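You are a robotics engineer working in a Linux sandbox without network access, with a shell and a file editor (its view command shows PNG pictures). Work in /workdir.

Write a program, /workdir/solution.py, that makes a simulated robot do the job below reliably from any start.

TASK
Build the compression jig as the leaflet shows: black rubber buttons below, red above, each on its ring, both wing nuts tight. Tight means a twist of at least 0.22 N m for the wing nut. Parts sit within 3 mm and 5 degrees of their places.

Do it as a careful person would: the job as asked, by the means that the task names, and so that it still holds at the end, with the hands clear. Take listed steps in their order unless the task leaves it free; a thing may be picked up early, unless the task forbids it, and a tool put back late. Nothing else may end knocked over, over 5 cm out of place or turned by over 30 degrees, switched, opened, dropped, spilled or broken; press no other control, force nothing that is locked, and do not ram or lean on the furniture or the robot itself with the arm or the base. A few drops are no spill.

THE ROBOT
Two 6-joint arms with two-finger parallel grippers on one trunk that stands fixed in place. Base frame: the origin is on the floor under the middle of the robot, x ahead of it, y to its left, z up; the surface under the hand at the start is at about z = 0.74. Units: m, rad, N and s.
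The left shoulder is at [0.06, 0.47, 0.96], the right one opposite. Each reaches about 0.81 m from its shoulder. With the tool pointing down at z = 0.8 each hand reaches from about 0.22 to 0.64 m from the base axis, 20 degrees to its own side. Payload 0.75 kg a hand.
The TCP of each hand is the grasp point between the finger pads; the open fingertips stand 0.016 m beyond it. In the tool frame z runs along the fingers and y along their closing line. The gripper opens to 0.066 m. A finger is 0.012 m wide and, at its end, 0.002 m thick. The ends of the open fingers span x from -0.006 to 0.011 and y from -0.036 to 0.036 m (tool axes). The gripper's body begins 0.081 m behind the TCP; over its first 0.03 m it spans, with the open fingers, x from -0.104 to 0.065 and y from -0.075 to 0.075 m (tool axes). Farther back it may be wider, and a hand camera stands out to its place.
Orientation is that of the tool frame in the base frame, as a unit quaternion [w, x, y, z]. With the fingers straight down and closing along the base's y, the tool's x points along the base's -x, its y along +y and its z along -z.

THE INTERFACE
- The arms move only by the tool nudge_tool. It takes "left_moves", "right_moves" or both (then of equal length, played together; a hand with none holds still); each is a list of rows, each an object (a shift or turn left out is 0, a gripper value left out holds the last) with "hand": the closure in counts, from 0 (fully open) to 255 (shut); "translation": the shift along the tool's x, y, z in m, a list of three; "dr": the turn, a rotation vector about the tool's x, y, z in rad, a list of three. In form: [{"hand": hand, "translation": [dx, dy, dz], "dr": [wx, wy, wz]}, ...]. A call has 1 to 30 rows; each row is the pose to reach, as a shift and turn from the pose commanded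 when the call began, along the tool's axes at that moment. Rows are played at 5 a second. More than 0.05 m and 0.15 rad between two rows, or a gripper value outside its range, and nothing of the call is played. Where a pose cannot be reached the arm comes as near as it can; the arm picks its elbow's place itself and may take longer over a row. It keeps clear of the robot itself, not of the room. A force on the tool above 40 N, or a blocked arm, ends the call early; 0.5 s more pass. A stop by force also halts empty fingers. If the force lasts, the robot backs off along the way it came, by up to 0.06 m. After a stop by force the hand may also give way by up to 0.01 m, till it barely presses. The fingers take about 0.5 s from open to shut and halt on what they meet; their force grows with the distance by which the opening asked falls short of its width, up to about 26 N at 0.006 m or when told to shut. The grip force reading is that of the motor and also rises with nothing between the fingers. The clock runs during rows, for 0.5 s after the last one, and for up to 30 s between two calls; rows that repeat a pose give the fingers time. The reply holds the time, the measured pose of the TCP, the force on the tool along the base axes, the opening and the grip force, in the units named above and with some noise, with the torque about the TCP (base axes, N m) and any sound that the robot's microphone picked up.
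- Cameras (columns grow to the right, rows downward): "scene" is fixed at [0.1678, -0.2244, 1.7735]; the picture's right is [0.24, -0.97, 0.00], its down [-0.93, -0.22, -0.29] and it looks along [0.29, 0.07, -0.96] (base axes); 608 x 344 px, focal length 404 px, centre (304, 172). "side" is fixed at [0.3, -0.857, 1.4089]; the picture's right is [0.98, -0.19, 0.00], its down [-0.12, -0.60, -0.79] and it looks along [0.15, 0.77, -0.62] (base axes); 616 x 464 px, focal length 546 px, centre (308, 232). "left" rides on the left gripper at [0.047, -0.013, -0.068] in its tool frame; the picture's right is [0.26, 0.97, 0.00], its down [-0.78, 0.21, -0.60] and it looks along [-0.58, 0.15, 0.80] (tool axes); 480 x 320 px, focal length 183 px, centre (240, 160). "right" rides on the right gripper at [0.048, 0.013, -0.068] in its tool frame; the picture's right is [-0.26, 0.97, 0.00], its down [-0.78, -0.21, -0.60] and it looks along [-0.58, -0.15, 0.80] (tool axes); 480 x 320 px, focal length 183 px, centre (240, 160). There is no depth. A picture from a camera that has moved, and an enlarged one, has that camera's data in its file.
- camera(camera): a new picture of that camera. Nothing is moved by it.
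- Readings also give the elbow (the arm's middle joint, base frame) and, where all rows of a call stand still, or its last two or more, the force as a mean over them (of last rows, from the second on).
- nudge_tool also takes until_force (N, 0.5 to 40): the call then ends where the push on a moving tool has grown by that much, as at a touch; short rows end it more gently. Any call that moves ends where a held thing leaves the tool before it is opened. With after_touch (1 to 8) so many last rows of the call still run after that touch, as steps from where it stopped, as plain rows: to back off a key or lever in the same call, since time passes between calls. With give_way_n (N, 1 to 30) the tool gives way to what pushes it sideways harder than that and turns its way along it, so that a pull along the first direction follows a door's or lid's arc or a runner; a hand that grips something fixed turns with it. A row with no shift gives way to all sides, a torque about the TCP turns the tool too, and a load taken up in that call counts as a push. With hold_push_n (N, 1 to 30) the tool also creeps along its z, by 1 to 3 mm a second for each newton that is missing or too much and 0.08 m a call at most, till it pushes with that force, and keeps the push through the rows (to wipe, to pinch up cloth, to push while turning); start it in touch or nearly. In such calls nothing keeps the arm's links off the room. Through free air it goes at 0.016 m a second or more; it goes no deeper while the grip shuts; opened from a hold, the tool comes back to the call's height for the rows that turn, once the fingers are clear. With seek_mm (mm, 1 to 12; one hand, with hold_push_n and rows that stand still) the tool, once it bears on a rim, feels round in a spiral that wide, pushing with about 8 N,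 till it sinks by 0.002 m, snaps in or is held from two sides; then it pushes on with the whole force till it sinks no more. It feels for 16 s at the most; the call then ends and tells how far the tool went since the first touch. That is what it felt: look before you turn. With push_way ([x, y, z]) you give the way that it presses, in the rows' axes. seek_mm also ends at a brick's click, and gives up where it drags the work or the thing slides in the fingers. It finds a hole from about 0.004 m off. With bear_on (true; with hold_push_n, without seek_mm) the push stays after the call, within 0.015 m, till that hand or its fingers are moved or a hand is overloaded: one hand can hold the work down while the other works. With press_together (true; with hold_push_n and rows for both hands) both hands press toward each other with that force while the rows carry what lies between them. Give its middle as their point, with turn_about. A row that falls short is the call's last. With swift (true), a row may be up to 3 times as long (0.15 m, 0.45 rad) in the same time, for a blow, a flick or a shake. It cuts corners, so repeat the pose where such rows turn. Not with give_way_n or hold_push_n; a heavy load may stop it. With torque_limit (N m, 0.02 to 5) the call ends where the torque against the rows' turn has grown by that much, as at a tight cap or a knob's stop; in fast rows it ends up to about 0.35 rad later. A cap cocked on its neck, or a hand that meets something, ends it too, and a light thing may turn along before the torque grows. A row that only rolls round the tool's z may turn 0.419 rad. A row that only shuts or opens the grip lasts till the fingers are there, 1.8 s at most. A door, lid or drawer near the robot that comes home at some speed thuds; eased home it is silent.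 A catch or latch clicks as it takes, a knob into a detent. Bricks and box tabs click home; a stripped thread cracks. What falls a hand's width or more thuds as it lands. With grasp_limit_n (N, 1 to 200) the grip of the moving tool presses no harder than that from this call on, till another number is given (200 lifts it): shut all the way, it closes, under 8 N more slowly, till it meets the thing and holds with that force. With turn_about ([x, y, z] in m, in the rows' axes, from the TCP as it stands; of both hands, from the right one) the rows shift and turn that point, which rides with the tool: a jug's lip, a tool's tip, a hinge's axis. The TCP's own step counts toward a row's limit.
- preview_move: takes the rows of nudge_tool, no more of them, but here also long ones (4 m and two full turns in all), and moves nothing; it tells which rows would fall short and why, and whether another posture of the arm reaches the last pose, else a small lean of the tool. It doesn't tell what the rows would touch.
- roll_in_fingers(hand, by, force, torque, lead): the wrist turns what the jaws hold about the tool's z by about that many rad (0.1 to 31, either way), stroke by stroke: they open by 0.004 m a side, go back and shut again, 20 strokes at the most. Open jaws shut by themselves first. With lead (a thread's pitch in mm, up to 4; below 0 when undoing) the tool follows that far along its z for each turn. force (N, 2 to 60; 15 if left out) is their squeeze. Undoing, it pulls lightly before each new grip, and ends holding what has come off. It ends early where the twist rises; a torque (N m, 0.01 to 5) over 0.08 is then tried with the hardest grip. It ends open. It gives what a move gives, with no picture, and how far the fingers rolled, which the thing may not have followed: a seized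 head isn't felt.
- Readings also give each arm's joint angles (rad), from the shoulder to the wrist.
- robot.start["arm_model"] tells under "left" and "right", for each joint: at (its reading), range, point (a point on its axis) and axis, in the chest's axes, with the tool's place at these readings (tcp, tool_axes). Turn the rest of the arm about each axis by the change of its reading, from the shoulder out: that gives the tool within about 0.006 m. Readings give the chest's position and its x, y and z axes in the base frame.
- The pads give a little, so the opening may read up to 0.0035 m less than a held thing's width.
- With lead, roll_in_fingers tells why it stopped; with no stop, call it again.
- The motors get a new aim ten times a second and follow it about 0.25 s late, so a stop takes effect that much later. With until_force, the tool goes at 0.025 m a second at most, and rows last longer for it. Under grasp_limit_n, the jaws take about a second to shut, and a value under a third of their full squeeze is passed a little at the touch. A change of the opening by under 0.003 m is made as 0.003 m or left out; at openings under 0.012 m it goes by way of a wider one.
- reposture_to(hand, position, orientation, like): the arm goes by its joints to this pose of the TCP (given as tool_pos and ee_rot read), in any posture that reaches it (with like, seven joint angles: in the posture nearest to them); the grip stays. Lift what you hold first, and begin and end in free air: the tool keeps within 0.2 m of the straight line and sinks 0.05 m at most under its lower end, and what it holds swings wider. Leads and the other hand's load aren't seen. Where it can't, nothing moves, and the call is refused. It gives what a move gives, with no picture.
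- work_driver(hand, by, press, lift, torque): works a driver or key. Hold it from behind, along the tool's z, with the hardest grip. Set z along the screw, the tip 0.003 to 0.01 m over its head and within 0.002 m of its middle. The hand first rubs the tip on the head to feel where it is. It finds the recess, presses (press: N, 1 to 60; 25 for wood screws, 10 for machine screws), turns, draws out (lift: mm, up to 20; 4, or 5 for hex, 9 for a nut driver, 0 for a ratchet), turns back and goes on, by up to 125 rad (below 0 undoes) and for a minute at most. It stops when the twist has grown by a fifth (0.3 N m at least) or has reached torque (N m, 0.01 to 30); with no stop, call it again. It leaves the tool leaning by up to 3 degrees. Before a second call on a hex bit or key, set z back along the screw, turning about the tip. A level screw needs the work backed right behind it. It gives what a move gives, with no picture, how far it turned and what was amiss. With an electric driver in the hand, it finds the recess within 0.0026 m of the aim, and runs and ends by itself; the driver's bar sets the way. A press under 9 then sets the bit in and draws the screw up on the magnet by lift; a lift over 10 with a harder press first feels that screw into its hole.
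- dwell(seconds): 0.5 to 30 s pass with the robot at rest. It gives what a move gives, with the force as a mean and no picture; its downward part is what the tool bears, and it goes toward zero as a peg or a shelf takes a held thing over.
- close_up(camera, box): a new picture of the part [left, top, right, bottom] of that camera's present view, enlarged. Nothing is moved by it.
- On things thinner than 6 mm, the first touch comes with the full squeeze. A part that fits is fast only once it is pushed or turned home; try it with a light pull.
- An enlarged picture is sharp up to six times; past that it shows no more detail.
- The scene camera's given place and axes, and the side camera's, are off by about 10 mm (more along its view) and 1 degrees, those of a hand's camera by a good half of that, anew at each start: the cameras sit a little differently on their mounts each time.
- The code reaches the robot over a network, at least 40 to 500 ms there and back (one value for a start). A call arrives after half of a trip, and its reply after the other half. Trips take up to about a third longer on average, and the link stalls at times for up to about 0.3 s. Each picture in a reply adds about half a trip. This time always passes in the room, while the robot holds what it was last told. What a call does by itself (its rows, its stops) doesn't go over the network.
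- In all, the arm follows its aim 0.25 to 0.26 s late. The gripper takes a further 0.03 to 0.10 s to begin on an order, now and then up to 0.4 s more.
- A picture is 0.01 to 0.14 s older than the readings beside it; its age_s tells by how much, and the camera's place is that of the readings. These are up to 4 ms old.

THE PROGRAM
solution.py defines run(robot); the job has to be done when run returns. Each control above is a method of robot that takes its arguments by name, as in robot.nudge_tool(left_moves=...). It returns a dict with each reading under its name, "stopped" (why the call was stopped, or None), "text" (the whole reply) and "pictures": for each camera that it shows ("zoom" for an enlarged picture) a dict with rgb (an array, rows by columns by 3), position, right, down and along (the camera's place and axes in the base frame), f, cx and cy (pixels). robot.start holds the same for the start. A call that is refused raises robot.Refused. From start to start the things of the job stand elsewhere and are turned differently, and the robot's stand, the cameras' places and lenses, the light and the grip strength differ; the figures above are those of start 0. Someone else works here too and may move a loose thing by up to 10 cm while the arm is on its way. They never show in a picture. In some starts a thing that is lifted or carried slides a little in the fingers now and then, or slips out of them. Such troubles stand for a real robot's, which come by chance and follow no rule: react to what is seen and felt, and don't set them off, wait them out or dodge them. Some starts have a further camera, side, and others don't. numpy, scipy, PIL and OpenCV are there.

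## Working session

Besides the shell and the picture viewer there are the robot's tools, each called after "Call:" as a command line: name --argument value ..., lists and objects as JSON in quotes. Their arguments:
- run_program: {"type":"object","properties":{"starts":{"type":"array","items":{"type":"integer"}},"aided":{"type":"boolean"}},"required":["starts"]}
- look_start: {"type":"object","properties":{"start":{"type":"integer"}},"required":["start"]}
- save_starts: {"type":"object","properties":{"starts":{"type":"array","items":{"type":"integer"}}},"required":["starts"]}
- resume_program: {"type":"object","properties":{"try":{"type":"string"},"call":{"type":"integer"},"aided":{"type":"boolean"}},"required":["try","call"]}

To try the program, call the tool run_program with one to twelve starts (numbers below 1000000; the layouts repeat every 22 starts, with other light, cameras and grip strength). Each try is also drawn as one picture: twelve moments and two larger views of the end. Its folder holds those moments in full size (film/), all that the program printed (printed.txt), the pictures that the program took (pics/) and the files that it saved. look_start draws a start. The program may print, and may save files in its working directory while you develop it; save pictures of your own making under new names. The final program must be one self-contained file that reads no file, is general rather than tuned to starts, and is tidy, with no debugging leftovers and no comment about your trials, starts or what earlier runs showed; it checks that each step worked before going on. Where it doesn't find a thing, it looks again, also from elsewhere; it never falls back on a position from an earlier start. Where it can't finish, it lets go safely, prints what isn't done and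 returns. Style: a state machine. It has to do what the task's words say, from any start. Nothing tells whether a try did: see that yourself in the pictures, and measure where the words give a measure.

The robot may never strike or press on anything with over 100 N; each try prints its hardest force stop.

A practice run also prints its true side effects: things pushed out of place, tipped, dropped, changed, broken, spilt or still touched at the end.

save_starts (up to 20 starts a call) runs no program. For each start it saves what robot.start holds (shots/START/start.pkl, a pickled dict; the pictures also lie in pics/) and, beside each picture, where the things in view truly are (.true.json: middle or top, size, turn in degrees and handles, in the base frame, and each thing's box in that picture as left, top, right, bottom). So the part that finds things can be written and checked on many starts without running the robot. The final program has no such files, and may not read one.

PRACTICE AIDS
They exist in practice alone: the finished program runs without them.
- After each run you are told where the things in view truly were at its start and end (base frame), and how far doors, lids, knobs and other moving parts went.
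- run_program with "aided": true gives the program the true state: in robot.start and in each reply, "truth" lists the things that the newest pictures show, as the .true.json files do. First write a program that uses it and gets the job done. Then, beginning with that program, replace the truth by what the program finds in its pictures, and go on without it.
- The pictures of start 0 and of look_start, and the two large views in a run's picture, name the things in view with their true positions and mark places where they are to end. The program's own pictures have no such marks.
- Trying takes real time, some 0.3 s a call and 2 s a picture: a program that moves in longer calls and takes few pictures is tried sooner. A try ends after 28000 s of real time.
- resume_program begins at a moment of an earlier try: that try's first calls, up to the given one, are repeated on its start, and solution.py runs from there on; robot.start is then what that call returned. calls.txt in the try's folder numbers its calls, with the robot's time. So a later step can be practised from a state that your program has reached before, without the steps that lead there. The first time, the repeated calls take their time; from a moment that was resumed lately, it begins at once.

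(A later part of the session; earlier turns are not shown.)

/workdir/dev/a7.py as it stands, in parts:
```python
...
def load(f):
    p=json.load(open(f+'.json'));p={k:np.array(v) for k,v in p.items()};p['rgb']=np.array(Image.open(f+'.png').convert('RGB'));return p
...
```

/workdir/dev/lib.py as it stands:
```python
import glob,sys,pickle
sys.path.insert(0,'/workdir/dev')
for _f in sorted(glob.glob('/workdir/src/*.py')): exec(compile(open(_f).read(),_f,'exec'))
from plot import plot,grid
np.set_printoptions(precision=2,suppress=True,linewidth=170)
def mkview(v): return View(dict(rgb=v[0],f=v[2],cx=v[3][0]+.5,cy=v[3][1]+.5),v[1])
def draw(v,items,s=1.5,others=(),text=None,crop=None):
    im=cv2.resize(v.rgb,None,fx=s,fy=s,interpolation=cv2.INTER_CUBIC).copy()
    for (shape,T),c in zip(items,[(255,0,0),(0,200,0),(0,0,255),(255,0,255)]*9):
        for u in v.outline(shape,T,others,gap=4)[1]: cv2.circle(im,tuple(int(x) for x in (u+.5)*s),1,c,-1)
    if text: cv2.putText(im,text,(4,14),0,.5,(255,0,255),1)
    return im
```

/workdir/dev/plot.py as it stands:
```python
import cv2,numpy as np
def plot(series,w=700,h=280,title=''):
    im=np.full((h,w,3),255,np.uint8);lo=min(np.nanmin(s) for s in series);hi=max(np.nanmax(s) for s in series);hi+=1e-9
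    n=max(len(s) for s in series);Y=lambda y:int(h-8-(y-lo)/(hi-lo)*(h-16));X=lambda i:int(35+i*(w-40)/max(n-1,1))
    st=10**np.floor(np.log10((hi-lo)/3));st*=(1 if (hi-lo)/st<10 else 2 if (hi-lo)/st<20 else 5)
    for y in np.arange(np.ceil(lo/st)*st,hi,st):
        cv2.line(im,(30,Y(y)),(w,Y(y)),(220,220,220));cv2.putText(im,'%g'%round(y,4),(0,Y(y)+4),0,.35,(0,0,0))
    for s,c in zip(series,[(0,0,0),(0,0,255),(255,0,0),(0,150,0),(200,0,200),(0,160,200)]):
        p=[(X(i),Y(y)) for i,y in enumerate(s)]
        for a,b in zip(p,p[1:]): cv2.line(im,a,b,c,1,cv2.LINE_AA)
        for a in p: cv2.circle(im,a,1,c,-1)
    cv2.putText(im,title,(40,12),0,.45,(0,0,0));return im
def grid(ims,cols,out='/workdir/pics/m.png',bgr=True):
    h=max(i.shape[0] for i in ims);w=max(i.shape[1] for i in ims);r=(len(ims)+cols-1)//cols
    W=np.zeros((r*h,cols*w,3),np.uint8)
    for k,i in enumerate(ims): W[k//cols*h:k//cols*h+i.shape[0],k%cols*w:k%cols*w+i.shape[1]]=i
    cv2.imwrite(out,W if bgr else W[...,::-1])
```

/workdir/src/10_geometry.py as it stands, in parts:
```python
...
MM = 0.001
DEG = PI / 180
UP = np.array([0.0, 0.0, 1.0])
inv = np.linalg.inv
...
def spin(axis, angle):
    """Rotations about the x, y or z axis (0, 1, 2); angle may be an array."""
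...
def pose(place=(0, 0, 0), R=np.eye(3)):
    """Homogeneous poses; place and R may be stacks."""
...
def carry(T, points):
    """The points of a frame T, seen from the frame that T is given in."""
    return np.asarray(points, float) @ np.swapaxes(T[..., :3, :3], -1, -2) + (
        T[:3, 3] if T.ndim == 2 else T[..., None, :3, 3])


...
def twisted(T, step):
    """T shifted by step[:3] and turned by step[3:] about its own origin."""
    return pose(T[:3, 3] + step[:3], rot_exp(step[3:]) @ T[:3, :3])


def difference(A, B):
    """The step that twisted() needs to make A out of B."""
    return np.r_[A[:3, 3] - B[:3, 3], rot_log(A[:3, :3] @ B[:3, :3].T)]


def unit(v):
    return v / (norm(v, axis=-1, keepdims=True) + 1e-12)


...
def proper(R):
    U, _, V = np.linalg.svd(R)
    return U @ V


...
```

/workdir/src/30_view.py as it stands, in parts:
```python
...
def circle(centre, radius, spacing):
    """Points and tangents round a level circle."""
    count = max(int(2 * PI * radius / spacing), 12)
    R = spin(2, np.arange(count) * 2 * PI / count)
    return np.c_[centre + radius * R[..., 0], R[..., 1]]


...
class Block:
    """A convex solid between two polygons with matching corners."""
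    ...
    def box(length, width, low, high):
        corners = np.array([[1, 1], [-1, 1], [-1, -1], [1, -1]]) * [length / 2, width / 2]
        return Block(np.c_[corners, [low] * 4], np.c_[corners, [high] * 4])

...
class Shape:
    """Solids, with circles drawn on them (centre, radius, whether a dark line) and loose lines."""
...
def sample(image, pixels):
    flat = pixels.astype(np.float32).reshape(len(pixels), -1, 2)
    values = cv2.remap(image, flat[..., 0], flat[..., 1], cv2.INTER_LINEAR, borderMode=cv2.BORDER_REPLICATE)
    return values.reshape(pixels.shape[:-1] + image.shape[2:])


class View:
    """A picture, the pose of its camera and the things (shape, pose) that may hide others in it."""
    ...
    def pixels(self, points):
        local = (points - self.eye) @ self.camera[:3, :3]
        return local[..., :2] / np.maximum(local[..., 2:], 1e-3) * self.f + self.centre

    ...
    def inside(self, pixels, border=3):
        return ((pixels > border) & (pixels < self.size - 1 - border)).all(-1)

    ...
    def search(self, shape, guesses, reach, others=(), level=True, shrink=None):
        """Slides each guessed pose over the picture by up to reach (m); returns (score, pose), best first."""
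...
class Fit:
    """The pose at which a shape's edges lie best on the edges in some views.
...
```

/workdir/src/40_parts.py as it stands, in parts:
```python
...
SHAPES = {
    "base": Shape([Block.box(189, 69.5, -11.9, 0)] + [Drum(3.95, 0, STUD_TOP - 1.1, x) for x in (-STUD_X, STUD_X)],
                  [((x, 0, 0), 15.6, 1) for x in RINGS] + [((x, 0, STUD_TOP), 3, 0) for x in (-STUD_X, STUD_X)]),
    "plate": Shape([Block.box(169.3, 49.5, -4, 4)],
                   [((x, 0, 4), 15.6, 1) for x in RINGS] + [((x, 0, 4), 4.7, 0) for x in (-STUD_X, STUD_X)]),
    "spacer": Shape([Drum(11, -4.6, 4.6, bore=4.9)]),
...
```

Call:
run_program --starts '[1,4,6,7,8,10,12,15,16,19,33,46]' --aided true

```text
start 1: the program ran to its end; ended at 9 s after 11 calls; force stops 0; side effects: none; picture: runs/017_start1/film.png
truly, at the start (base frame, m): compression jig base middle [0.515, -0.09, 0.79], turned -90.0 degrees; brass spacer middle [0.601, 0.024, 0.757], turned 104.0 degrees; brass spacer middle [0.429, 0.096, 0.757], turned -104.0 degrees; black rubber button middle [0.445, -0.137, 0.758], turned 55.0 degrees; black rubber button middle [0.365, -0.215, 0.758], turned -131.0 degrees; black rubber button middle [0.428, -0.447, 0.754], turned -48.0 degrees; pressure plate middle [0.515, 0.14, 0.766], turned -90.0 degrees; brass spacer middle [0.412, 0.159, 0.757], turned -52.0 degrees; brass spacer middle [0.398, 0.225, 0.757], turned 171.0 degrees; red rubber button middle [0.477, -0.234, 0.758], turned 25.0 degrees; red rubber button middle [0.345, -0.353, 0.758], turned 97.0 degrees; red rubber button middle [0.625, -0.383, 0.758], turned -93.0 degrees; pressure plate middle [0.6, 0.14, 0.766], turned -90.0 degrees; thick washer middle [0.58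, -0.25, 0.762], turned -90.0 degrees; thick washer middle [0.58, -0.31, 0.762], turned -90.0 degrees; wing nut middle [0.624, -0.23, 0.76], turned -80.0 degrees
truly, at the end (base frame, m): compression jig base middle [0.515, -0.09, 0.79], turned -90.0 degrees; brass spacer middle [0.601, 0.024, 0.757], turned 104.0 degrees; brass spacer middle [0.429, 0.096, 0.757], turned -104.0 degrees; black rubber button middle [0.445, -0.137, 0.758], turned 55.0 degrees; black rubber button middle [0.365, -0.215, 0.758], turned -131.0 degrees; black rubber button middle [0.428, -0.447, 0.754], turned -48.0 degrees; pressure plate middle [0.515, 0.14, 0.766], turned -90.0 degrees; brass spacer middle [0.412, 0.159, 0.757], turned -52.0 degrees; brass spacer middle [0.398, 0.225, 0.757], turned 171.0 degrees; red rubber button middle [0.477, -0.234, 0.758], turned 25.0 degrees; red rubber button middle [0.345, -0.353, 0.758], turned 97.0 degrees; red rubber button middle [0.625, -0.383, 0.758], turned -93.0 degrees; pressure plate middle [0.6, 0.14, 0.766], turned -90.0 degrees; thick washer middle [0.58, -0.25, 0.762], turned -90.0 degrees; thick washer middle [0.58, -0.31, 0.762], turned -90.0 degrees; wing nut middle [0.624, -0.23, 0.76], turned -80.0 degrees

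start 4: the program ran to its end; ended at 7 s after 11 calls; force stops 0; side effects: none; picture: runs/017_start4/film.png
truly, at the start (base frame, m): compression jig base middle [0.558, -0.015, 0.79], turned -174.0 degrees; brass spacer middle [0.364, 0.124, 0.757], turned -93.0 degrees; brass spacer middle [0.397, 0.24, 0.757], turned -95.0 degrees; black rubber button middle [0.429, 0.035, 0.758], turned -85.0 degrees; black rubber button middle [0.475, -0.339, 0.758], turned 12.0 degrees; black rubber button middle [0.634, -0.196, 0.758], turned -130.0 degrees; pressure plate middle [0.515, 0.24, 0.766], turned -90.0 degrees; brass spacer middle [0.45, 0.211, 0.757], turned 71.0 degrees; brass spacer middle [0.451, 0.346, 0.757], turned -24.0 degrees; red rubber button middle [0.392, -0.125, 0.758], turned 24.0 degrees; red rubber button middle [0.359, -0.066, 0.758], turned -179.0 degrees; red rubber button middle [0.552, -0.302, 0.758], turned -90.0 degrees; pressure plate middle [0.6, 0.24, 0.766], turned -90.0 degrees; thick washer middle [0.58, -0.15, 0.762], turned -90.0 degrees; thick washer middle [0.58, -0.21, 0.762], turned -90.0 degrees; wing nut middle [0.534, -0.172, 0.76], turned -44.0 degrees
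truly, at the end (base frame, m): compression jig base middle [0.558, -0.015, 0.79], turned -174.0 degrees; brass spacer middle [0.364, 0.124, 0.757], turned -93.0 degrees; brass spacer middle [0.397, 0.24, 0.757], turned -95.0 degrees; black rubber button middle [0.429, 0.035, 0.758], turned -85.0 degrees; black rubber button middle [0.475, -0.339, 0.758], turned 12.0 degrees; black rubber button middle [0.634, -0.196, 0.758], turned -130.0 degrees; pressure plate middle [0.515, 0.24, 0.766], turned -90.0 degrees; brass spacer middle [0.45, 0.211, 0.757], turned 71.0 degrees; brass spacer middle [0.451, 0.346, 0.757], turned -24.0 degrees; red rubber button middle [0.392, -0.125, 0.758], turned 24.0 degrees; red rubber button middle [0.359, -0.066, 0.758], turned -179.0 degrees; red rubber button middle [0.552, -0.302, 0.758], turned -90.0 degrees; pressure plate middle [0.6, 0.24, 0.766], turned -90.0 degrees; thick washer middle [0.58, -0.15, 0.762], turned -90.0 degrees; thick washer middle [0.58, -0.21, 0.762], turned -90.0 degrees; wing nut middle [0.534, -0.172, 0.76], turned -44.0 degrees

start 6: the program ran to its end; ended at 10 s after 11 calls; force stops 0; side effects: none; picture: runs/017_start6/film.png
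truly, at the start (base frame, m): compression jig base middle [0.515, -0.09, 0.79], turned -90.0 degrees; brass spacer middle [0.354, -0.071, 0.757], turned 162.0 degrees; brass spacer middle [0.363, 0.111, 0.757], turned -30.0 degrees; black rubber button middle [0.442, -0.179, 0.758], turned 140.0 degrees; black rubber button middle [0.552, -0.425, 0.758], turned -107.0 degrees; black rubber button middle [0.501, -0.429, 0.758], turned -26.0 degrees; pressure plate middle [0.515, 0.14, 0.766], turned -90.0 degrees; brass spacer middle [0.364, 0.211, 0.757], turned 5.0 degrees; brass spacer middle [0.562, 0.252, 0.757], turned 94.0 degrees; red rubber button middle [0.511, -0.219, 0.758], turned 75.0 degrees; red rubber button middle [0.439, -0.425, 0.758], turned -106.0 degrees; red rubber button middle [0.646, -0.447, 0.754], turned -146.0 degrees; pressure plate middle [0.6, 0.14, 0.766], turned -90.0 degrees; thick washer middle [0.58, -0.25, 0.762], turned -90.0 degrees; thick washer middle [0.58, -0.31, 0.762], turned -90.0 degrees; wing nut middle [0.342, -0.245, 0.76], turned 67.0 degrees
truly, at the end (base frame, m): compression jig base middle [0.515, -0.09, 0.79], turned -90.0 degrees; brass spacer middle [0.354, -0.071, 0.757], turned 162.0 degrees; brass spacer middle [0.363, 0.111, 0.757], turned -30.0 degrees; black rubber button middle [0.442, -0.179, 0.758], turned 140.0 degrees; black rubber button middle [0.552, -0.425, 0.758], turned -107.0 degrees; black rubber button middle [0.501, -0.429, 0.758], turned -26.0 degrees; pressure plate middle [0.515, 0.14, 0.766], turned -90.0 degrees; brass spacer middle [0.364, 0.211, 0.757], turned 5.0 degrees; brass spacer middle [0.562, 0.252, 0.757], turned 94.0 degrees; red rubber button middle [0.511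, -0.219, 0.758], turned 75.0 degrees; red rubber button middle [0.439, -0.425, 0.758], turned -106.0 degrees; red rubber button middle [0.646, -0.447, 0.754], turned -146.0 degrees; pressure plate middle [0.6, 0.14, 0.766], turned -90.0 degrees; thick washer middle [0.58, -0.25, 0.762], turned -90.0 degrees; thick washer middle [0.58, -0.31, 0.762], turned -90.0 degrees; wing nut middle [0.342, -0.245, 0.76], turned 67.0 degrees

start 7: the program ran to its end; ended at 7 s after 11 calls; force stops 0; side effects: none; picture: runs/017_start7/film.png
truly, at the start (base frame, m): compression jig base middle [0.567, 0.02, 0.79], turned 11.0 degrees; brass spacer middle [0.537, -0.17, 0.757], turned -170.0 degrees; brass spacer middle [0.351, 0.166, 0.757], turned 110.0 degrees; black rubber button middle [0.413, -0.061, 0.758], turned 50.0 degrees; black rubber button middle [0.524, -0.104, 0.758], turned 37.0 degrees; black rubber button middle [0.388, -0.343, 0.758], turned 29.0 degrees; pressure plate middle [0.515, 0.19, 0.766], turned -90.0 degrees; brass spacer middle [0.405, 0.144, 0.757], turned 3.0 degrees; brass spacer middle [0.4, 0.241, 0.757], turned 63.0 degrees; red rubber button middle [0.41, 0.002, 0.758], turned -60.0 degrees; red rubber button middle [0.661, -0.11, 0.754], turned -65.0 degrees; red rubber button middle [0.357, -0.243, 0.758], turned -101.0 degrees; pressure plate middle [0.6, 0.19, 0.766], turned -90.0 degrees; thick washer middle [0.58, -0.2, 0.762], turned -90.0 degrees; thick washer middle [0.58, -0.26, 0.762], turned -90.0 degrees; wing nut middle [0.618, -0.342, 0.76], turned 118.0 degrees
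truly, at the end (base frame, m): compression jig base middle [0.567, 0.02, 0.79], turned 11.0 degrees; brass spacer middle [0.537, -0.17, 0.757], turned -170.0 degrees; brass spacer middle [0.351, 0.166, 0.757], turned 110.0 degrees; black rubber button middle [0.413, -0.061, 0.758], turned 50.0 degrees; black rubber button middle [0.524, -0.104, 0.758], turned 37.0 degrees; black rubber button middle [0.388, -0.343, 0.758], turned 29.0 degrees; pressure plate middle [0.515, 0.19, 0.766], turned -90.0 degrees; brass spacer middle [0.405, 0.144, 0.757], turned 3.0 degrees; brass spacer middle [0.4, 0.241, 0.757], turned 63.0 degrees; red rubber button middle [0.41, 0.002, 0.758], turned -60.0 degrees; red rubber button middle [0.661, -0.11, 0.754], turned -65.0 degrees; red rubber button middle [0.357, -0.243, 0.758], turned -101.0 degrees; pressure plate middle [0.6, 0.19, 0.766], turned -90.0 degrees; thick washer middle [0.58, -0.2, 0.762], turned -90.0 degrees; thick washer middle [0.58, -0.26, 0.762], turned -90.0 degrees; wing nut middle [0.618, -0.342, 0.76], turned 118.0 degrees

start 8: the program ran to its end; ended at 7 s after 11 calls; force stops 0; side effects: none; picture: runs/017_start8/film.png
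truly, at the start (base frame, m): compression jig base middle [0.36, -0.242, 0.79], turned 100.0 degrees; brass spacer middle [0.357, 0.076, 0.757], turned 52.0 degrees; brass spacer middle [0.388, 0.243, 0.757], turned -10.0 degrees; black rubber button middle [0.446, -0.221, 0.758], turned -139.0 degrees; black rubber button middle [0.662, -0.159, 0.754], turned 13.0 degrees; black rubber button middle [0.445, -0.448, 0.754], turned 172.0 degrees; pressure plate middle [0.515, 0.14, 0.766], turned -90.0 degrees; brass spacer middle [0.444, 0.239, 0.757], turned 42.0 degrees; brass spacer middle [0.353, 0.151, 0.757], turned 8.0 degrees; red rubber button middle [0.394, -0.085, 0.758], turned -34.0 degrees; red rubber button middle [0.409, -0.376, 0.758], turned 36.0 degrees; red rubber button middle [0.539, -0.087, 0.758], turned 93.0 degrees; pressure plate middle [0.6, 0.14, 0.766], turned -90.0 degrees; thick washer middle [0.58, -0.25, 0.762], turned -90.0 degrees; thick washer middle [0.58, -0.31, 0.762], turned -90.0 degrees; wing nut middle [0.568, -0.147, 0.76], turned 127.0 degrees
truly, at the end (base frame, m): compression jig base middle [0.36, -0.242, 0.79], turned 100.0 degrees; brass spacer middle [0.357, 0.076, 0.757], turned 52.0 degrees; brass spacer middle [0.388, 0.243, 0.757], turned -10.0 degrees; black rubber button middle [0.446, -0.221, 0.758], turned -139.0 degrees; black rubber button middle [0.662, -0.159, 0.754], turned 13.0 degrees; black rubber button middle [0.445, -0.448, 0.754], turned 172.0 degrees; pressure plate middle [0.515, 0.14, 0.766], turned -90.0 degrees; brass spacer middle [0.444, 0.239, 0.757], turned 42.0 degrees; brass spacer middle [0.353, 0.151, 0.757], turned 8.0 degrees; red rubber button middle [0.394, -0.085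, 0.758], turned -34.0 degrees; red rubber button middle [0.409, -0.376, 0.758], turned 36.0 degrees; red rubber button middle [0.539, -0.087, 0.758], turned 93.0 degrees; pressure plate middle [0.6, 0.14, 0.766], turned -90.0 degrees; thick washer middle [0.58, -0.25, 0.762], turned -90.0 degrees; thick washer middle [0.58, -0.31, 0.762], turned -90.0 degrees; wing nut middle [0.568, -0.147, 0.76], turned 127.0 degrees

start 10: the program ran to its end; ended at 9 s after 11 calls; force stops 0; side effects: none; picture: runs/017_start10/film.png
truly, at the start (base frame, m): compression jig base middle [0.542, -0.051, 0.79], turned -15.0 degrees; brass spacer middle [0.49, 0.254, 0.757], turned -16.0 degrees; brass spacer middle [0.359, 0.116, 0.757], turned 118.0 degrees; black rubber button middle [0.393, -0.143, 0.758], turned -107.0 degrees; black rubber button middle [0.642, -0.21, 0.758], turned 5.0 degrees; black rubber button middle [0.457, -0.434, 0.758], turned -113.0 degrees; pressure plate middle [0.515, 0.14, 0.766], turned -90.0 degrees; brass spacer middle [0.408, 0.175, 0.757], turned -66.0 degrees; brass spacer middle [0.373, 0.22, 0.757], turned -44.0 degrees; red rubber button middle [0.454, -0.249, 0.758], turned -126.0 degrees; red rubber button middle [0.669, -0.321, 0.755], turned 87.0 degrees; red rubber button middle [0.343, -0.171, 0.758], turned 11.0 degrees; pressure plate middle [0.6, 0.14, 0.766], turned -90.0 degrees; thick washer middle [0.58, -0.25, 0.762], turned -90.0 degrees; thick washer middle [0.58, -0.31, 0.762], turned -90.0 degrees; wing nut middle [0.368, -0.236, 0.76], turned -101.0 degrees
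truly, at the end (base frame, m): compression jig base middle [0.542, -0.051, 0.79], turned -15.0 degrees; brass spacer middle [0.49, 0.254, 0.757], turned -16.0 degrees; brass spacer middle [0.359, 0.116, 0.757], turned 118.0 degrees; black rubber button middle [0.393, -0.143, 0.758], turned -107.0 degrees; black rubber button middle [0.642, -0.21, 0.758], turned 5.0 degrees; black rubber button middle [0.457, -0.434, 0.758], turned -113.0 degrees; pressure plate middle [0.515, 0.14, 0.766], turned -90.0 degrees; brass spacer middle [0.408, 0.175, 0.757], turned -66.0 degrees; brass spacer middle [0.373, 0.22, 0.757], turned -44.0 degrees; red rubber button middle [0.454, -0.249, 0.758], turned -126.0 degrees; red rubber button middle [0.669, -0.321, 0.755], turned 87.0 degrees; red rubber button middle [0.343, -0.171, 0.758], turned 11.0 degrees; pressure plate middle [0.6, 0.14, 0.766], turned -90.0 degrees; thick washer middle [0.58, -0.25, 0.762], turned -90.0 degrees; thick washer middle [0.58, -0.31, 0.762], turned -90.0 degrees; wing nut middle [0.368, -0.236, 0.76], turned -101.0 degrees

start 12: the program ran to its end; ended at 10 s after 11 calls; force stops 0; side effects: none; picture: runs/017_start12/film.png
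truly, at the start (base frame, m): compression jig base middle [0.633, -0.074, 0.79], turned 83.0 degrees; brass spacer middle [0.361, 0.097, 0.757], turned 112.0 degrees; brass spacer middle [0.45, 0.231, 0.757], turned 113.0 degrees; black rubber button middle [0.387, -0.066, 0.758], turned -87.0 degrees; black rubber button middle [0.352, -0.269, 0.758], turned -137.0 degrees; black rubber button middle [0.597, -0.377, 0.758], turned 146.0 degrees; pressure plate middle [0.515, 0.19, 0.766], turned -90.0 degrees; brass spacer middle [0.386, 0.21, 0.757], turned -175.0 degrees; brass spacer middle [0.388, 0.142, 0.757], turned 80.0 degrees; red rubber button middle [0.45, -0.024, 0.758], turned -173.0 degrees; red rubber button middle [0.402, -0.405, 0.755], turned -4.0 degrees; red rubber button middle [0.522, -0.172, 0.758], turned 28.0 degrees; pressure plate middle [0.6, 0.19, 0.766], turned -90.0 degrees; thick washer middle [0.58, -0.2, 0.762], turned -90.0 degrees; thick washer middle [0.58, -0.26, 0.762], turned -90.0 degrees; wing nut middle [0.358, -0.129, 0.76], turned 64.0 degrees
truly, at the end (base frame, m): compression jig base middle [0.633, -0.074, 0.79], turned 83.0 degrees; brass spacer middle [0.361, 0.097, 0.757], turned 112.0 degrees; brass spacer middle [0.45, 0.231, 0.757], turned 113.0 degrees; black rubber button middle [0.387, -0.066, 0.758], turned -87.0 degrees; black rubber button middle [0.352, -0.269, 0.758], turned -137.0 degrees; black rubber button middle [0.597, -0.377, 0.758], turned 146.0 degrees; pressure plate middle [0.515, 0.19, 0.766], turned -90.0 degrees; brass spacer middle [0.386, 0.21, 0.757], turned -175.0 degrees; brass spacer middle [0.388, 0.142, 0.757], turned 80.0 degrees; red rubber button middle [0.45, -0.024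, 0.758], turned -173.0 degrees; red rubber button middle [0.402, -0.405, 0.755], turned -4.0 degrees; red rubber button middle [0.522, -0.172, 0.758], turned 28.0 degrees; pressure plate middle [0.6, 0.19, 0.766], turned -90.0 degrees; thick washer middle [0.58, -0.2, 0.762], turned -90.0 degrees; thick washer middle [0.58, -0.26, 0.762], turned -90.0 degrees; wing nut middle [0.358, -0.129, 0.76], turned 64.0 degrees

start 15: the program ran to its end; ended at 7 s after 11 calls; force stops 0; side effects: none; picture: runs/017_start15/film.png
truly, at the start (base frame, m): compression jig base middle [0.531, -0.178, 0.79], turned -177.0 degrees; brass spacer middle [0.52, -0.076, 0.757], turned -56.0 degrees; brass spacer middle [0.354, 0.125, 0.757], turned -149.0 degrees; black rubber button middle [0.461, -0.046, 0.758], turned 77.0 degrees; black rubber button middle [0.369, -0.424, 0.758], turned 78.0 degrees; black rubber button middle [0.342, -0.364, 0.758], turned 23.0 degrees; pressure plate middle [0.515, 0.14, 0.766], turned -90.0 degrees; brass spacer middle [0.387, 0.226, 0.757], turned 127.0 degrees; brass spacer middle [0.445, 0.12, 0.757], turned -97.0 degrees; red rubber button middle [0.445, -0.106, 0.758], turned -26.0 degrees; red rubber button middle [0.343, -0.298, 0.758], turned 24.0 degrees; red rubber button middle [0.662, -0.323, 0.754], turned -17.0 degrees; pressure plate middle [0.6, 0.14, 0.766], turned -90.0 degrees; thick washer middle [0.58, -0.25, 0.762], turned -90.0 degrees; thick washer middle [0.58, -0.31, 0.762], turned -90.0 degrees; wing nut middle [0.48, -0.38, 0.76], turned -145.0 degrees
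truly, at the end (base frame, m): compression jig base middle [0.531, -0.178, 0.79], turned -177.0 degrees; brass spacer middle [0.52, -0.076, 0.757], turned -56.0 degrees; brass spacer middle [0.354, 0.125, 0.757], turned -149.0 degrees; black rubber button middle [0.461, -0.046, 0.758], turned 77.0 degrees; black rubber button middle [0.369, -0.424, 0.758], turned 78.0 degrees; black rubber button middle [0.342, -0.364, 0.758], turned 23.0 degrees; pressure plate middle [0.515, 0.14, 0.766], turned -90.0 degrees; brass spacer middle [0.387, 0.226, 0.757], turned 127.0 degrees; brass spacer middle [0.445, 0.12, 0.757], turned -97.0 degrees; red rubber button middle [0.445, -0.106, 0.758], turned -26.0 degrees; red rubber button middle [0.343, -0.298, 0.758], turned 24.0 degrees; red rubber button middle [0.662, -0.323, 0.754], turned -17.0 degrees; pressure plate middle [0.6, 0.14, 0.766], turned -90.0 degrees; thick washer middle [0.58, -0.25, 0.762], turned -90.0 degrees; thick washer middle [0.58, -0.31, 0.762], turned -90.0 degrees; wing nut middle [0.48, -0.38, 0.76], turned -145.0 degrees

start 16: the program ran to its end; ended at 8 s after 11 calls; force stops 0; side effects: none; picture: runs/017_start16/film.png
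truly, at the start (base frame, m): compression jig base middle [0.347, -0.045, 0.79], turned -80.0 degrees; brass spacer middle [0.577, -0.038, 0.757], turned -128.0 degrees; brass spacer middle [0.382, 0.206, 0.757], turned -67.0 degrees; black rubber button middle [0.393, -0.257, 0.758], turned 135.0 degrees; black rubber button middle [0.665, -0.402, 0.753], turned 63.0 degrees; black rubber button middle [0.371, -0.182, 0.758], turned 57.0 degrees; pressure plate middle [0.515, 0.14, 0.766], turned -90.0 degrees; brass spacer middle [0.378, 0.16, 0.757], turned 98.0 degrees; brass spacer middle [0.429, 0.161, 0.757], turned 92.0 degrees; red rubber button middle [0.43, -0.162, 0.758], turned 176.0 degrees; red rubber button middle [0.649, -0.157, 0.758], turned -153.0 degrees; red rubber button middle [0.663, -0.345, 0.753], turned -141.0 degrees; pressure plate middle [0.6, 0.14, 0.766], turned -90.0 degrees; thick washer middle [0.58, -0.25, 0.762], turned -90.0 degrees; thick washer middle [0.58, -0.31, 0.762], turned -90.0 degrees; wing nut middle [0.579, -0.173, 0.76], turned 51.0 degrees
truly, at the end (base frame, m): compression jig base middle [0.347, -0.045, 0.79], turned -80.0 degrees; brass spacer middle [0.577, -0.038, 0.757], turned -128.0 degrees; brass spacer middle [0.382, 0.206, 0.757], turned -67.0 degrees; black rubber button middle [0.393, -0.257, 0.758], turned 135.0 degrees; black rubber button middle [0.665, -0.402, 0.753], turned 63.0 degrees; black rubber button middle [0.371, -0.182, 0.758], turned 57.0 degrees; pressure plate middle [0.515, 0.14, 0.766], turned -90.0 degrees; brass spacer middle [0.378, 0.16, 0.757], turned 98.0 degrees; brass spacer middle [0.429, 0.161, 0.757], turned 92.0 degrees; red rubber button middle [0.43, -0.162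, 0.758], turned 176.0 degrees; red rubber button middle [0.649, -0.157, 0.758], turned -153.0 degrees; red rubber button middle [0.663, -0.345, 0.753], turned -141.0 degrees; pressure plate middle [0.6, 0.14, 0.766], turned -90.0 degrees; thick washer middle [0.58, -0.25, 0.762], turned -90.0 degrees; thick washer middle [0.58, -0.31, 0.762], turned -90.0 degrees; wing nut middle [0.579, -0.173, 0.76], turned 51.0 degrees

start 19: the program ran to its end; ended at 11 s after 11 calls; force stops 0; side effects: none; picture: runs/017_start19/film.png
truly, at the start (base frame, m): compression jig base middle [0.495, -0.1, 0.79], turned -1.0 degrees; brass spacer middle [0.324, -0.061, 0.757], turned 99.0 degrees; brass spacer middle [0.358, 0.056, 0.757], turned -118.0 degrees; black rubber button middle [0.351, -0.297, 0.758], turned -128.0 degrees; black rubber button middle [0.589, -0.487, 0.758], turned -40.0 degrees; black rubber button middle [0.429, -0.481, 0.758], turned -12.0 degrees; pressure plate middle [0.465, 0.09, 0.766], turned -90.0 degrees; brass spacer middle [0.336, 0.176, 0.757], turned -74.0 degrees; brass spacer middle [0.307, 0.046, 0.757], turned 48.0 degrees; red rubber button middle [0.347, -0.14, 0.758], turned -133.0 degrees; red rubber button middle [0.611, -0.409, 0.754], turned 142.0 degrees; red rubber button middle [0.342, -0.353, 0.758], turned 164.0 degrees; pressure plate middle [0.55, 0.09, 0.766], turned -90.0 degrees; thick washer middle [0.53, -0.3, 0.762], turned -90.0 degrees; thick washer middle [0.53, -0.36, 0.762], turned -90.0 degrees; wing nut middle [0.597, -0.193, 0.76], turned 173.0 degrees
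truly, at the end (base frame, m): compression jig base middle [0.495, -0.1, 0.79], turned -1.0 degrees; brass spacer middle [0.324, -0.061, 0.757], turned 99.0 degrees; brass spacer middle [0.358, 0.056, 0.757], turned -118.0 degrees; black rubber button middle [0.351, -0.297, 0.758], turned -128.0 degrees; black rubber button middle [0.589, -0.487, 0.758], turned -40.0 degrees; black rubber button middle [0.429, -0.481, 0.758], turned -12.0 degrees; pressure plate middle [0.465, 0.09, 0.766], turned -90.0 degrees; brass spacer middle [0.336, 0.176, 0.757], turned -74.0 degrees; brass spacer middle [0.307, 0.046, 0.757], turned 48.0 degrees; red rubber button middle [0.347, -0.14, 0.758], turned -133.0 degrees; red rubber button middle [0.611, -0.409, 0.754], turned 142.0 degrees; red rubber button middle [0.342, -0.353, 0.758], turned 164.0 degrees; pressure plate middle [0.55, 0.09, 0.766], turned -90.0 degrees; thick washer middle [0.53, -0.3, 0.762], turned -90.0 degrees; thick washer middle [0.53, -0.36, 0.762], turned -90.0 degrees; wing nut middle [0.597, -0.193, 0.76], turned 173.0 degrees

start 33: the program ran to its end; ended at 8 s after 11 calls; force stops 0; side effects: none; picture: runs/017_start33/film.png
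truly, at the start (base frame, m): compression jig base middle [0.499, -0.081, 0.79], turned 147.0 degrees; brass spacer middle [0.591, 0.043, 0.757], turned -115.0 degrees; brass spacer middle [0.397, 0.188, 0.757], turned 93.0 degrees; black rubber button middle [0.348, -0.119, 0.758], turned 63.0 degrees; black rubber button middle [0.598, -0.212, 0.758], turned 97.0 degrees; black rubber button middle [0.352, -0.358, 0.758], turned 57.0 degrees; pressure plate middle [0.465, 0.19, 0.766], turned -90.0 degrees; brass spacer middle [0.332, 0.158, 0.757], turned -19.0 degrees; brass spacer middle [0.345, 0.203, 0.757], turned 60.0 degrees; red rubber button middle [0.372, -0.056, 0.758], turned -91.0 degrees; red rubber button middle [0.309, 0.004, 0.758], turned -4.0 degrees; red rubber button middle [0.344, -0.216, 0.758], turned 66.0 degrees; pressure plate middle [0.55, 0.19, 0.766], turned -90.0 degrees; thick washer middle [0.53, -0.2, 0.762], turned -90.0 degrees; thick washer middle [0.53, -0.26, 0.762], turned -90.0 degrees; wing nut middle [0.613, -0.341, 0.75], turned -146.0 degrees
truly, at the end (base frame, m): compression jig base middle [0.499, -0.081, 0.79], turned 147.0 degrees; brass spacer middle [0.591, 0.043, 0.757], turned -115.0 degrees; brass spacer middle [0.397, 0.188, 0.757], turned 93.0 degrees; black rubber button middle [0.348, -0.119, 0.758], turned 63.0 degrees; black rubber button middle [0.598, -0.212, 0.758], turned 97.0 degrees; black rubber button middle [0.352, -0.358, 0.758], turned 57.0 degrees; pressure plate middle [0.465, 0.19, 0.766], turned -90.0 degrees; brass spacer middle [0.332, 0.158, 0.757], turned -19.0 degrees; brass spacer middle [0.345, 0.203, 0.757], turned 60.0 degrees; red rubber button middle [0.372, -0.056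, 0.758], turned -91.0 degrees; red rubber button middle [0.309, 0.004, 0.758], turned -4.0 degrees; red rubber button middle [0.344, -0.216, 0.758], turned 66.0 degrees; pressure plate middle [0.55, 0.19, 0.766], turned -90.0 degrees; thick washer middle [0.53, -0.2, 0.762], turned -90.0 degrees; thick washer middle [0.53, -0.26, 0.762], turned -90.0 degrees; wing nut middle [0.613, -0.341, 0.75], turned -146.0 degrees

start 46: the program ran to its end; ended at 11 s after 11 calls; force stops 0; side effects: none; picture: runs/017_start46/film.png
truly, at the start (base frame, m): compression jig base middle [0.536, -0.12, 0.79], turned 87.0 degrees; brass spacer middle [0.666, -0.115, 0.745], turned -5.0 degrees; brass spacer middle [0.373, 0.206, 0.757], turned 5.0 degrees; black rubber button middle [0.423, -0.064, 0.758], turned -176.0 degrees; black rubber button middle [0.665, -0.419, 0.753], turned 6.0 degrees; black rubber button middle [0.617, -0.449, 0.753], turned -88.0 degrees; pressure plate middle [0.515, 0.14, 0.766], turned -90.0 degrees; brass spacer middle [0.413, 0.226, 0.757], turned 21.0 degrees; brass spacer middle [0.391, 0.114, 0.757], turned -131.0 degrees; red rubber button middle [0.398, -0.196, 0.758], turned 115.0 degrees; red rubber button middle [0.415, 0.024, 0.758], turned 77.0 degrees; red rubber button middle [0.36, -0.096, 0.758], turned -107.0 degrees; pressure plate middle [0.6, 0.14, 0.766], turned -90.0 degrees; thick washer middle [0.58, -0.25, 0.762], turned -90.0 degrees; thick washer middle [0.58, -0.31, 0.762], turned -90.0 degrees; wing nut middle [0.608, -0.355, 0.76], turned -76.0 degrees
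truly, at the end (base frame, m): compression jig base middle [0.536, -0.12, 0.79], turned 87.0 degrees; brass spacer middle [0.666, -0.115, 0.745], turned -5.0 degrees; brass spacer middle [0.373, 0.206, 0.757], turned 5.0 degrees; black rubber button middle [0.423, -0.064, 0.758], turned -176.0 degrees; black rubber button middle [0.665, -0.419, 0.753], turned 6.0 degrees; black rubber button middle [0.617, -0.449, 0.753], turned -88.0 degrees; pressure plate middle [0.515, 0.14, 0.766], turned -90.0 degrees; brass spacer middle [0.413, 0.226, 0.757], turned 21.0 degrees; brass spacer middle [0.391, 0.114, 0.757], turned -131.0 degrees; red rubber button middle [0.398, -0.196, 0.758], turned 115.0 degrees; red rubber button middle [0.415, 0.024, 0.758], turned 77.0 degrees; red rubber button middle [0.36, -0.096, 0.758], turned -107.0 degrees; pressure plate middle [0.6, 0.14, 0.766], turned -90.0 degrees; thick washer middle [0.58, -0.25, 0.762], turned -90.0 degrees; thick washer middle [0.58, -0.31, 0.762], turned -90.0 degrees; wing nut middle [0.608, -0.355, 0.76], turned -76.0 degrees
```

```bash
cd /workdir; cat > dev/v6.py <<'EOF'
exec(open('/workdir/dev/lib.py').read())
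def camof(p): return pose(p['position'], proper(np.array([p[k] for k in ('right','down','along')]).T))
BOARD=Shape([Block.box(320,700,-12,0)])
from collections import defaultdict
acc=defaultdict(list)
for f in sorted(glob.glob('runs/01[67]_start*/data.pkl')):
    D=pickle.load(open(f,'rb')); C=camof(D['wide']); w=View(D['wide'],C)
    R=w.search(BOARD,[pose([.5,0,.752],spin(2,a*DEG)) for a in range(-20,21,2)],.25)
    tiles=[View(p,camof(p)) for p in D['tiles']]
    F=Fit([(w,BOARD,())],R[0][1],[.03]*3+[.03]*3,reaches=(8,5,3,2))
    F=Fit([(v,BOARD,()) for v in tiles],F.pose,[.03]*3+[.03]*3,reaches=(6,4,3,2))
    p=[t for t in D['truth'] if 'plate' in t['name']]; B=pose([min(t['centre'][0] for t in p)-.025,p[0]['centre'][1]-.23,.752])
    M=B@inv(F.pose); err=[]
    for v in tiles: v.camera=M@v.camera
    for t in D['truth']:
        k=t['name'].split()[0]; c=np.array(t['centre'])
        v=max(tiles,key=lambda v:np.minimum(v.pixels(c),v.size-v.pixels(c)).min())
        G=np.stack(np.meshgrid(np.arange(-.15,.15,.01),np.arange(-.34,.34,.01),[0]),-1).reshape(-1,3); u=v.pixels(carry(B,G)); u=u[v.inside(u)]
        wood=np.median(sample(v.log,u),0)
        if k=='compression': c=c+[0,0,-.026]
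        pts=circle(c+UP*.004,.008 if k!='wing' else .004,.002)[:,:3]
        acc[k].append(np.median(sample(v.log,v.pixels(pts)),0)-wood)
        if k=='pressure':
            acc['wood'].append(wood-wood.mean()); acc['table'].append(sample(v.log,v.pixels(carry(B,[[.175,.25,-.012]])))[0]-wood)
        sh={'red':'red','black':'black','brass':'spacer','thick':'washer'}.get(k)
        if sh and not t['tilt']: err.append(Fit([(v,SHAPES[sh],())],pose(c),[.01,.01,1e-4,1e-3,1e-3,1e-3],reaches=(4,3,2)).pose[:2,3]-c[:2])
    print(f[5:17],round(R[0][0],2),round(F.support,2),difference(F.pose,B)*[1e3,1e3,1e3,57,57,57],'err',np.mean(err,0)*1e3,np.std(err,0)*1e3)
for k,a in acc.items():
    a=np.array(a); x=np.c_[a[:,0]-a[:,1],a[:,1]-a[:,2],a.mean(1)]; print(k,len(a),x.mean(0),x.min(0),x.max(0))
EOF
python dev/v6.py
```

```text
016_start0/d 0.58 0.86 [  4.23 -20.37  13.02  -0.74   0.66  -0.04] err [-1.88  0.13] [2.84 0.58]
016_start11/ 0.59 0.91 [-17.69  -1.58   5.36  -0.25   1.48  -0.33] err [-1.71  0.12] [2.64 0.78]
016_start18/ 0.59 0.88 [ 20.99 -19.9   -1.96  -1.04  -0.39  -0.73] err [-0.28  0.85] [1.66 1.23]
016_start2/d 0.57 0.85 [14.36  8.67 -1.57  0.25  1.13 -0.5 ] err [-1.19 -0.25] [1.59 0.77]
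016_start3/d 0.62 0.8 [  1.87  -2.84 -22.49  -0.22   0.74   0.18] err [-2.17  0.46] [2.72 0.75]
016_start9/d 0.55 0.98 [ 14.25 -18.99  -9.65  -0.86   0.11  -0.32] err [-0.76  0.25] [2.12 0.69]
017_start1/d 0.61 0.98 [ -0.2   -6.79 -10.1   -0.46  -0.34   0.37] err [-0.7   0.66] [1.37 0.52]
017_start10/ 0.56 0.95 [ 43.65 -16.07   8.17  -0.83  -1.49   0.22] err [-0.69  0.22] [0.79 0.8 ]
017_start12/ 0.52 0.84 [  1.29 -14.83  -6.02  -0.55  -0.24   0.34] err [-1.16  0.62] [1.29 0.63]
017_start15/ 0.57 0.94 [ -6.99   4.02 -14.45   0.24   0.6   -0.76] err [-0.19  0.31] [2.31 0.54]
017_start16/ 0.53 0.83 [10.8  -9.83 -3.23 -1.03 -0.08  0.28] err [-0.84  0.21] [1.92 1.04]
017_start19/ 0.61 0.78 [ -6.49   0.99 -17.49   0.75   0.71   0.02] err [-1.78  0.33] [2.83 0.72]
017_start33/ 0.58 0.99 [18.35 24.06 13.24  1.31 -0.27  0.08] err [-2.53  0.39] [2.79 0.53]
017_start4/d 0.6 0.98 [ -7.59 -20.04 -19.24  -0.92   0.41  -1.06] err [0.04 0.46] [1.88 0.68]
017_start46/ 0.62 0.99 [-15.27  12.64  -3.67   0.22   0.84   0.02] err [-1.16  0.45] [2.57 0.74]
017_start6/d 0.57 0.86 [  6.56  -7.13 -17.81  -0.61   1.54  -0.72] err [-1.14 -0.71] [1.33 0.56]
017_start7/d 0.62 0.94 [ 5.04 17.12  6.38  0.82  0.1   0.84] err [-0.69  0.46] [2.32 0.89]
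017_start8/d 0.57 0.86 [-12.15   0.26  20.62  -0.14   0.77   0.36] err [-1.46  0.05] [2.71 0.44]
compression 18 [-0.1  -0.2   0.06] [-0.12 -0.22  0.01] [-0.06 -0.17  0.17]
brass 72 [ 0.02  0.16 -0.19] [-0.28 -0.14 -0.57] [ 0.11  0.33 -0.  ]
black 54 [-0.09 -0.23 -0.94] [-0.13 -0.26 -1.07] [-0.03 -0.17 -0.88]
pressure 36 [-0.06 -0.18  0.06] [-0.11 -0.21  0.  ] [-0.02 -0.12  0.15]
wood 36 [0.05 0.2  0.  ] [-0.03  0.13 -0.  ] [0.12 0.25 0.  ]
table 36 [-0.22 -0.45 -0.28] [-0.33 -0.58 -0.88] [-0.    0.01  0.05]
red 54 [ 0.61 -0.04 -0.53] [ 0.48 -0.18 -0.75] [ 0.66  0.01 -0.49]
thick 36 [-0.05 -0.12 -0.37] [-0.1  -0.2  -0.65] [ 0.02 -0.01 -0.06]
wing 18 [-0.05 -0.14 -0.17] [-0.17 -0.38 -0.51] [0.04 0.03 0.16]
```

```bash
cd /workdir; cat > dev/v7.py <<'EOF'
exec(open('/workdir/dev/lib.py').read())
def camof(p): return pose(p['position'], proper(np.array([p[k] for k in ('right','down','along')]).T))
BOARD=Shape([Block.box(320,700,-12,0)])
ims=[]
for f in sorted(glob.glob('runs/01[67]_start*/data.pkl'))[::3]:
    D=pickle.load(open(f,'rb')); C=camof(D['wide']); w=View(D['wide'],C)
    R=w.search(BOARD,[pose([.5,0,.752],spin(2,a*DEG)) for a in range(-20,21,2)],.25)
    tiles=[View(p,camof(p)) for p in D['tiles']]
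    F=Fit([(w,BOARD,())],R[0][1],[.03]*3+[.03]*3,reaches=(8,5,3,2))
    F=Fit([(v,BOARD,()) for v in tiles],F.pose,[.03]*3+[.03]*3,reaches=(6,4,3,2))
    p=[t for t in D['truth'] if 'plate' in t['name']]; B=pose([min(t['centre'][0] for t in p)-.025,p[0]['centre'][1]-.23,.752])
    M=B@inv(F.pose)
    for v in tiles: v.camera=M@v.camera
    obs=[]
    for t in D['truth']:
        k=t['name'].split()[0]; c=np.array(t['centre'])
        v=max(tiles,key=lambda v:np.minimum(v.pixels(c),v.size-v.pixels(c)).min())
        sh={'red':'red','black':'black','brass':'spacer','thick':'washer'}.get(k)
        if sh and not t['tilt']:
            T=v.search(SHAPES[sh],[pose(c)],.01)[0][1]
            obs.append((c,unit(Fit([(v,SHAPES[sh],())],T,[.01,.01,1e-4,1e-3,1e-3,1e-3],reaches=(3,2)).pose[:3,3]-v.eye)))
    c,r=map(np.array,zip(*obs)); C0=tiles[0].camera; loc=r@C0[:3,:3]
    def res(x): T=twisted(C0,x); return (unit((c-T[:3,3])@T[:3,:3])-loc).ravel()*1e3
    s=least_squares(res,np.zeros(6),loss='soft_l1',f_scale=.5); C1=twisted(C0,s.x)
    for v in tiles: v.camera=C1
    print(f[5:17],np.std(s.fun),difference(C1,C)*[1e3,1e3,1e3,57,57,57],difference(C0,C)*[1e3,1e3,1e3,57,57,57])
    row=[]
    for ax,sg in ((0,-1),(0,1),(1,-1),(1,1)):
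        d=np.arange(-10,10.1,.25)*MM; prof=0
        P=np.zeros((9,len(d),3)); P[...,ax]=sg*([.16,.35][ax]+d); P[...,1-ax]=np.linspace(-.1,.1,9)[:,None]
        P=carry(B,P); v=max(tiles,key=lambda v:np.minimum(v.pixels(P[4,40]),v.size-v.pixels(P[4,40])).min())
        prof=np.median(sample(v.rgb,v.pixels(P)),0); row.append(cv2.resize(prof[None].astype(np.uint8),(324,40),interpolation=0)); row[-1][:8,162]=0
    ims.append(np.hstack(row))
cv2.imwrite('pics/m.png',np.vstack(ims)[...,::-1])
EOF
python dev/v7.py
```

```text
016_start0/d 0.10955236218068741 [-10.35   4.82 -19.98   0.84  -0.67   0.08] [-15.84   7.08 -18.45   0.74  -0.66   0.04]
016_start2/d 0.12796999143535087 [-10.11   3.89   1.49  -0.56   0.03   0.4 ] [-36.03  -6.37  -4.02  -0.25  -1.13   0.5 ]
017_start1/d 0.07642679336063549 [ 0.86 -3.2   8.72  0.51 -0.23 -0.38] [ 6.16 -2.34  9.25  0.46  0.34 -0.37]
017_start15/ 0.08923922061619026 [ 1.14 -0.3   9.74 -0.37 -0.52  0.71] [-5.71 -3.15 11.13 -0.24 -0.6   0.76]
017_start33/ 0.061924418446996324 [ 2.19  0.   -9.56 -1.37  0.85 -0.07] [-13.83  -0.75  -9.63  -1.31   0.27  -0.08]
017_start6/d 0.08226187885901304 [-4.11  1.97 22.14  0.43 -0.02  0.65] [-36.78  -6.28  14.68   0.61  -1.54   0.72]
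```

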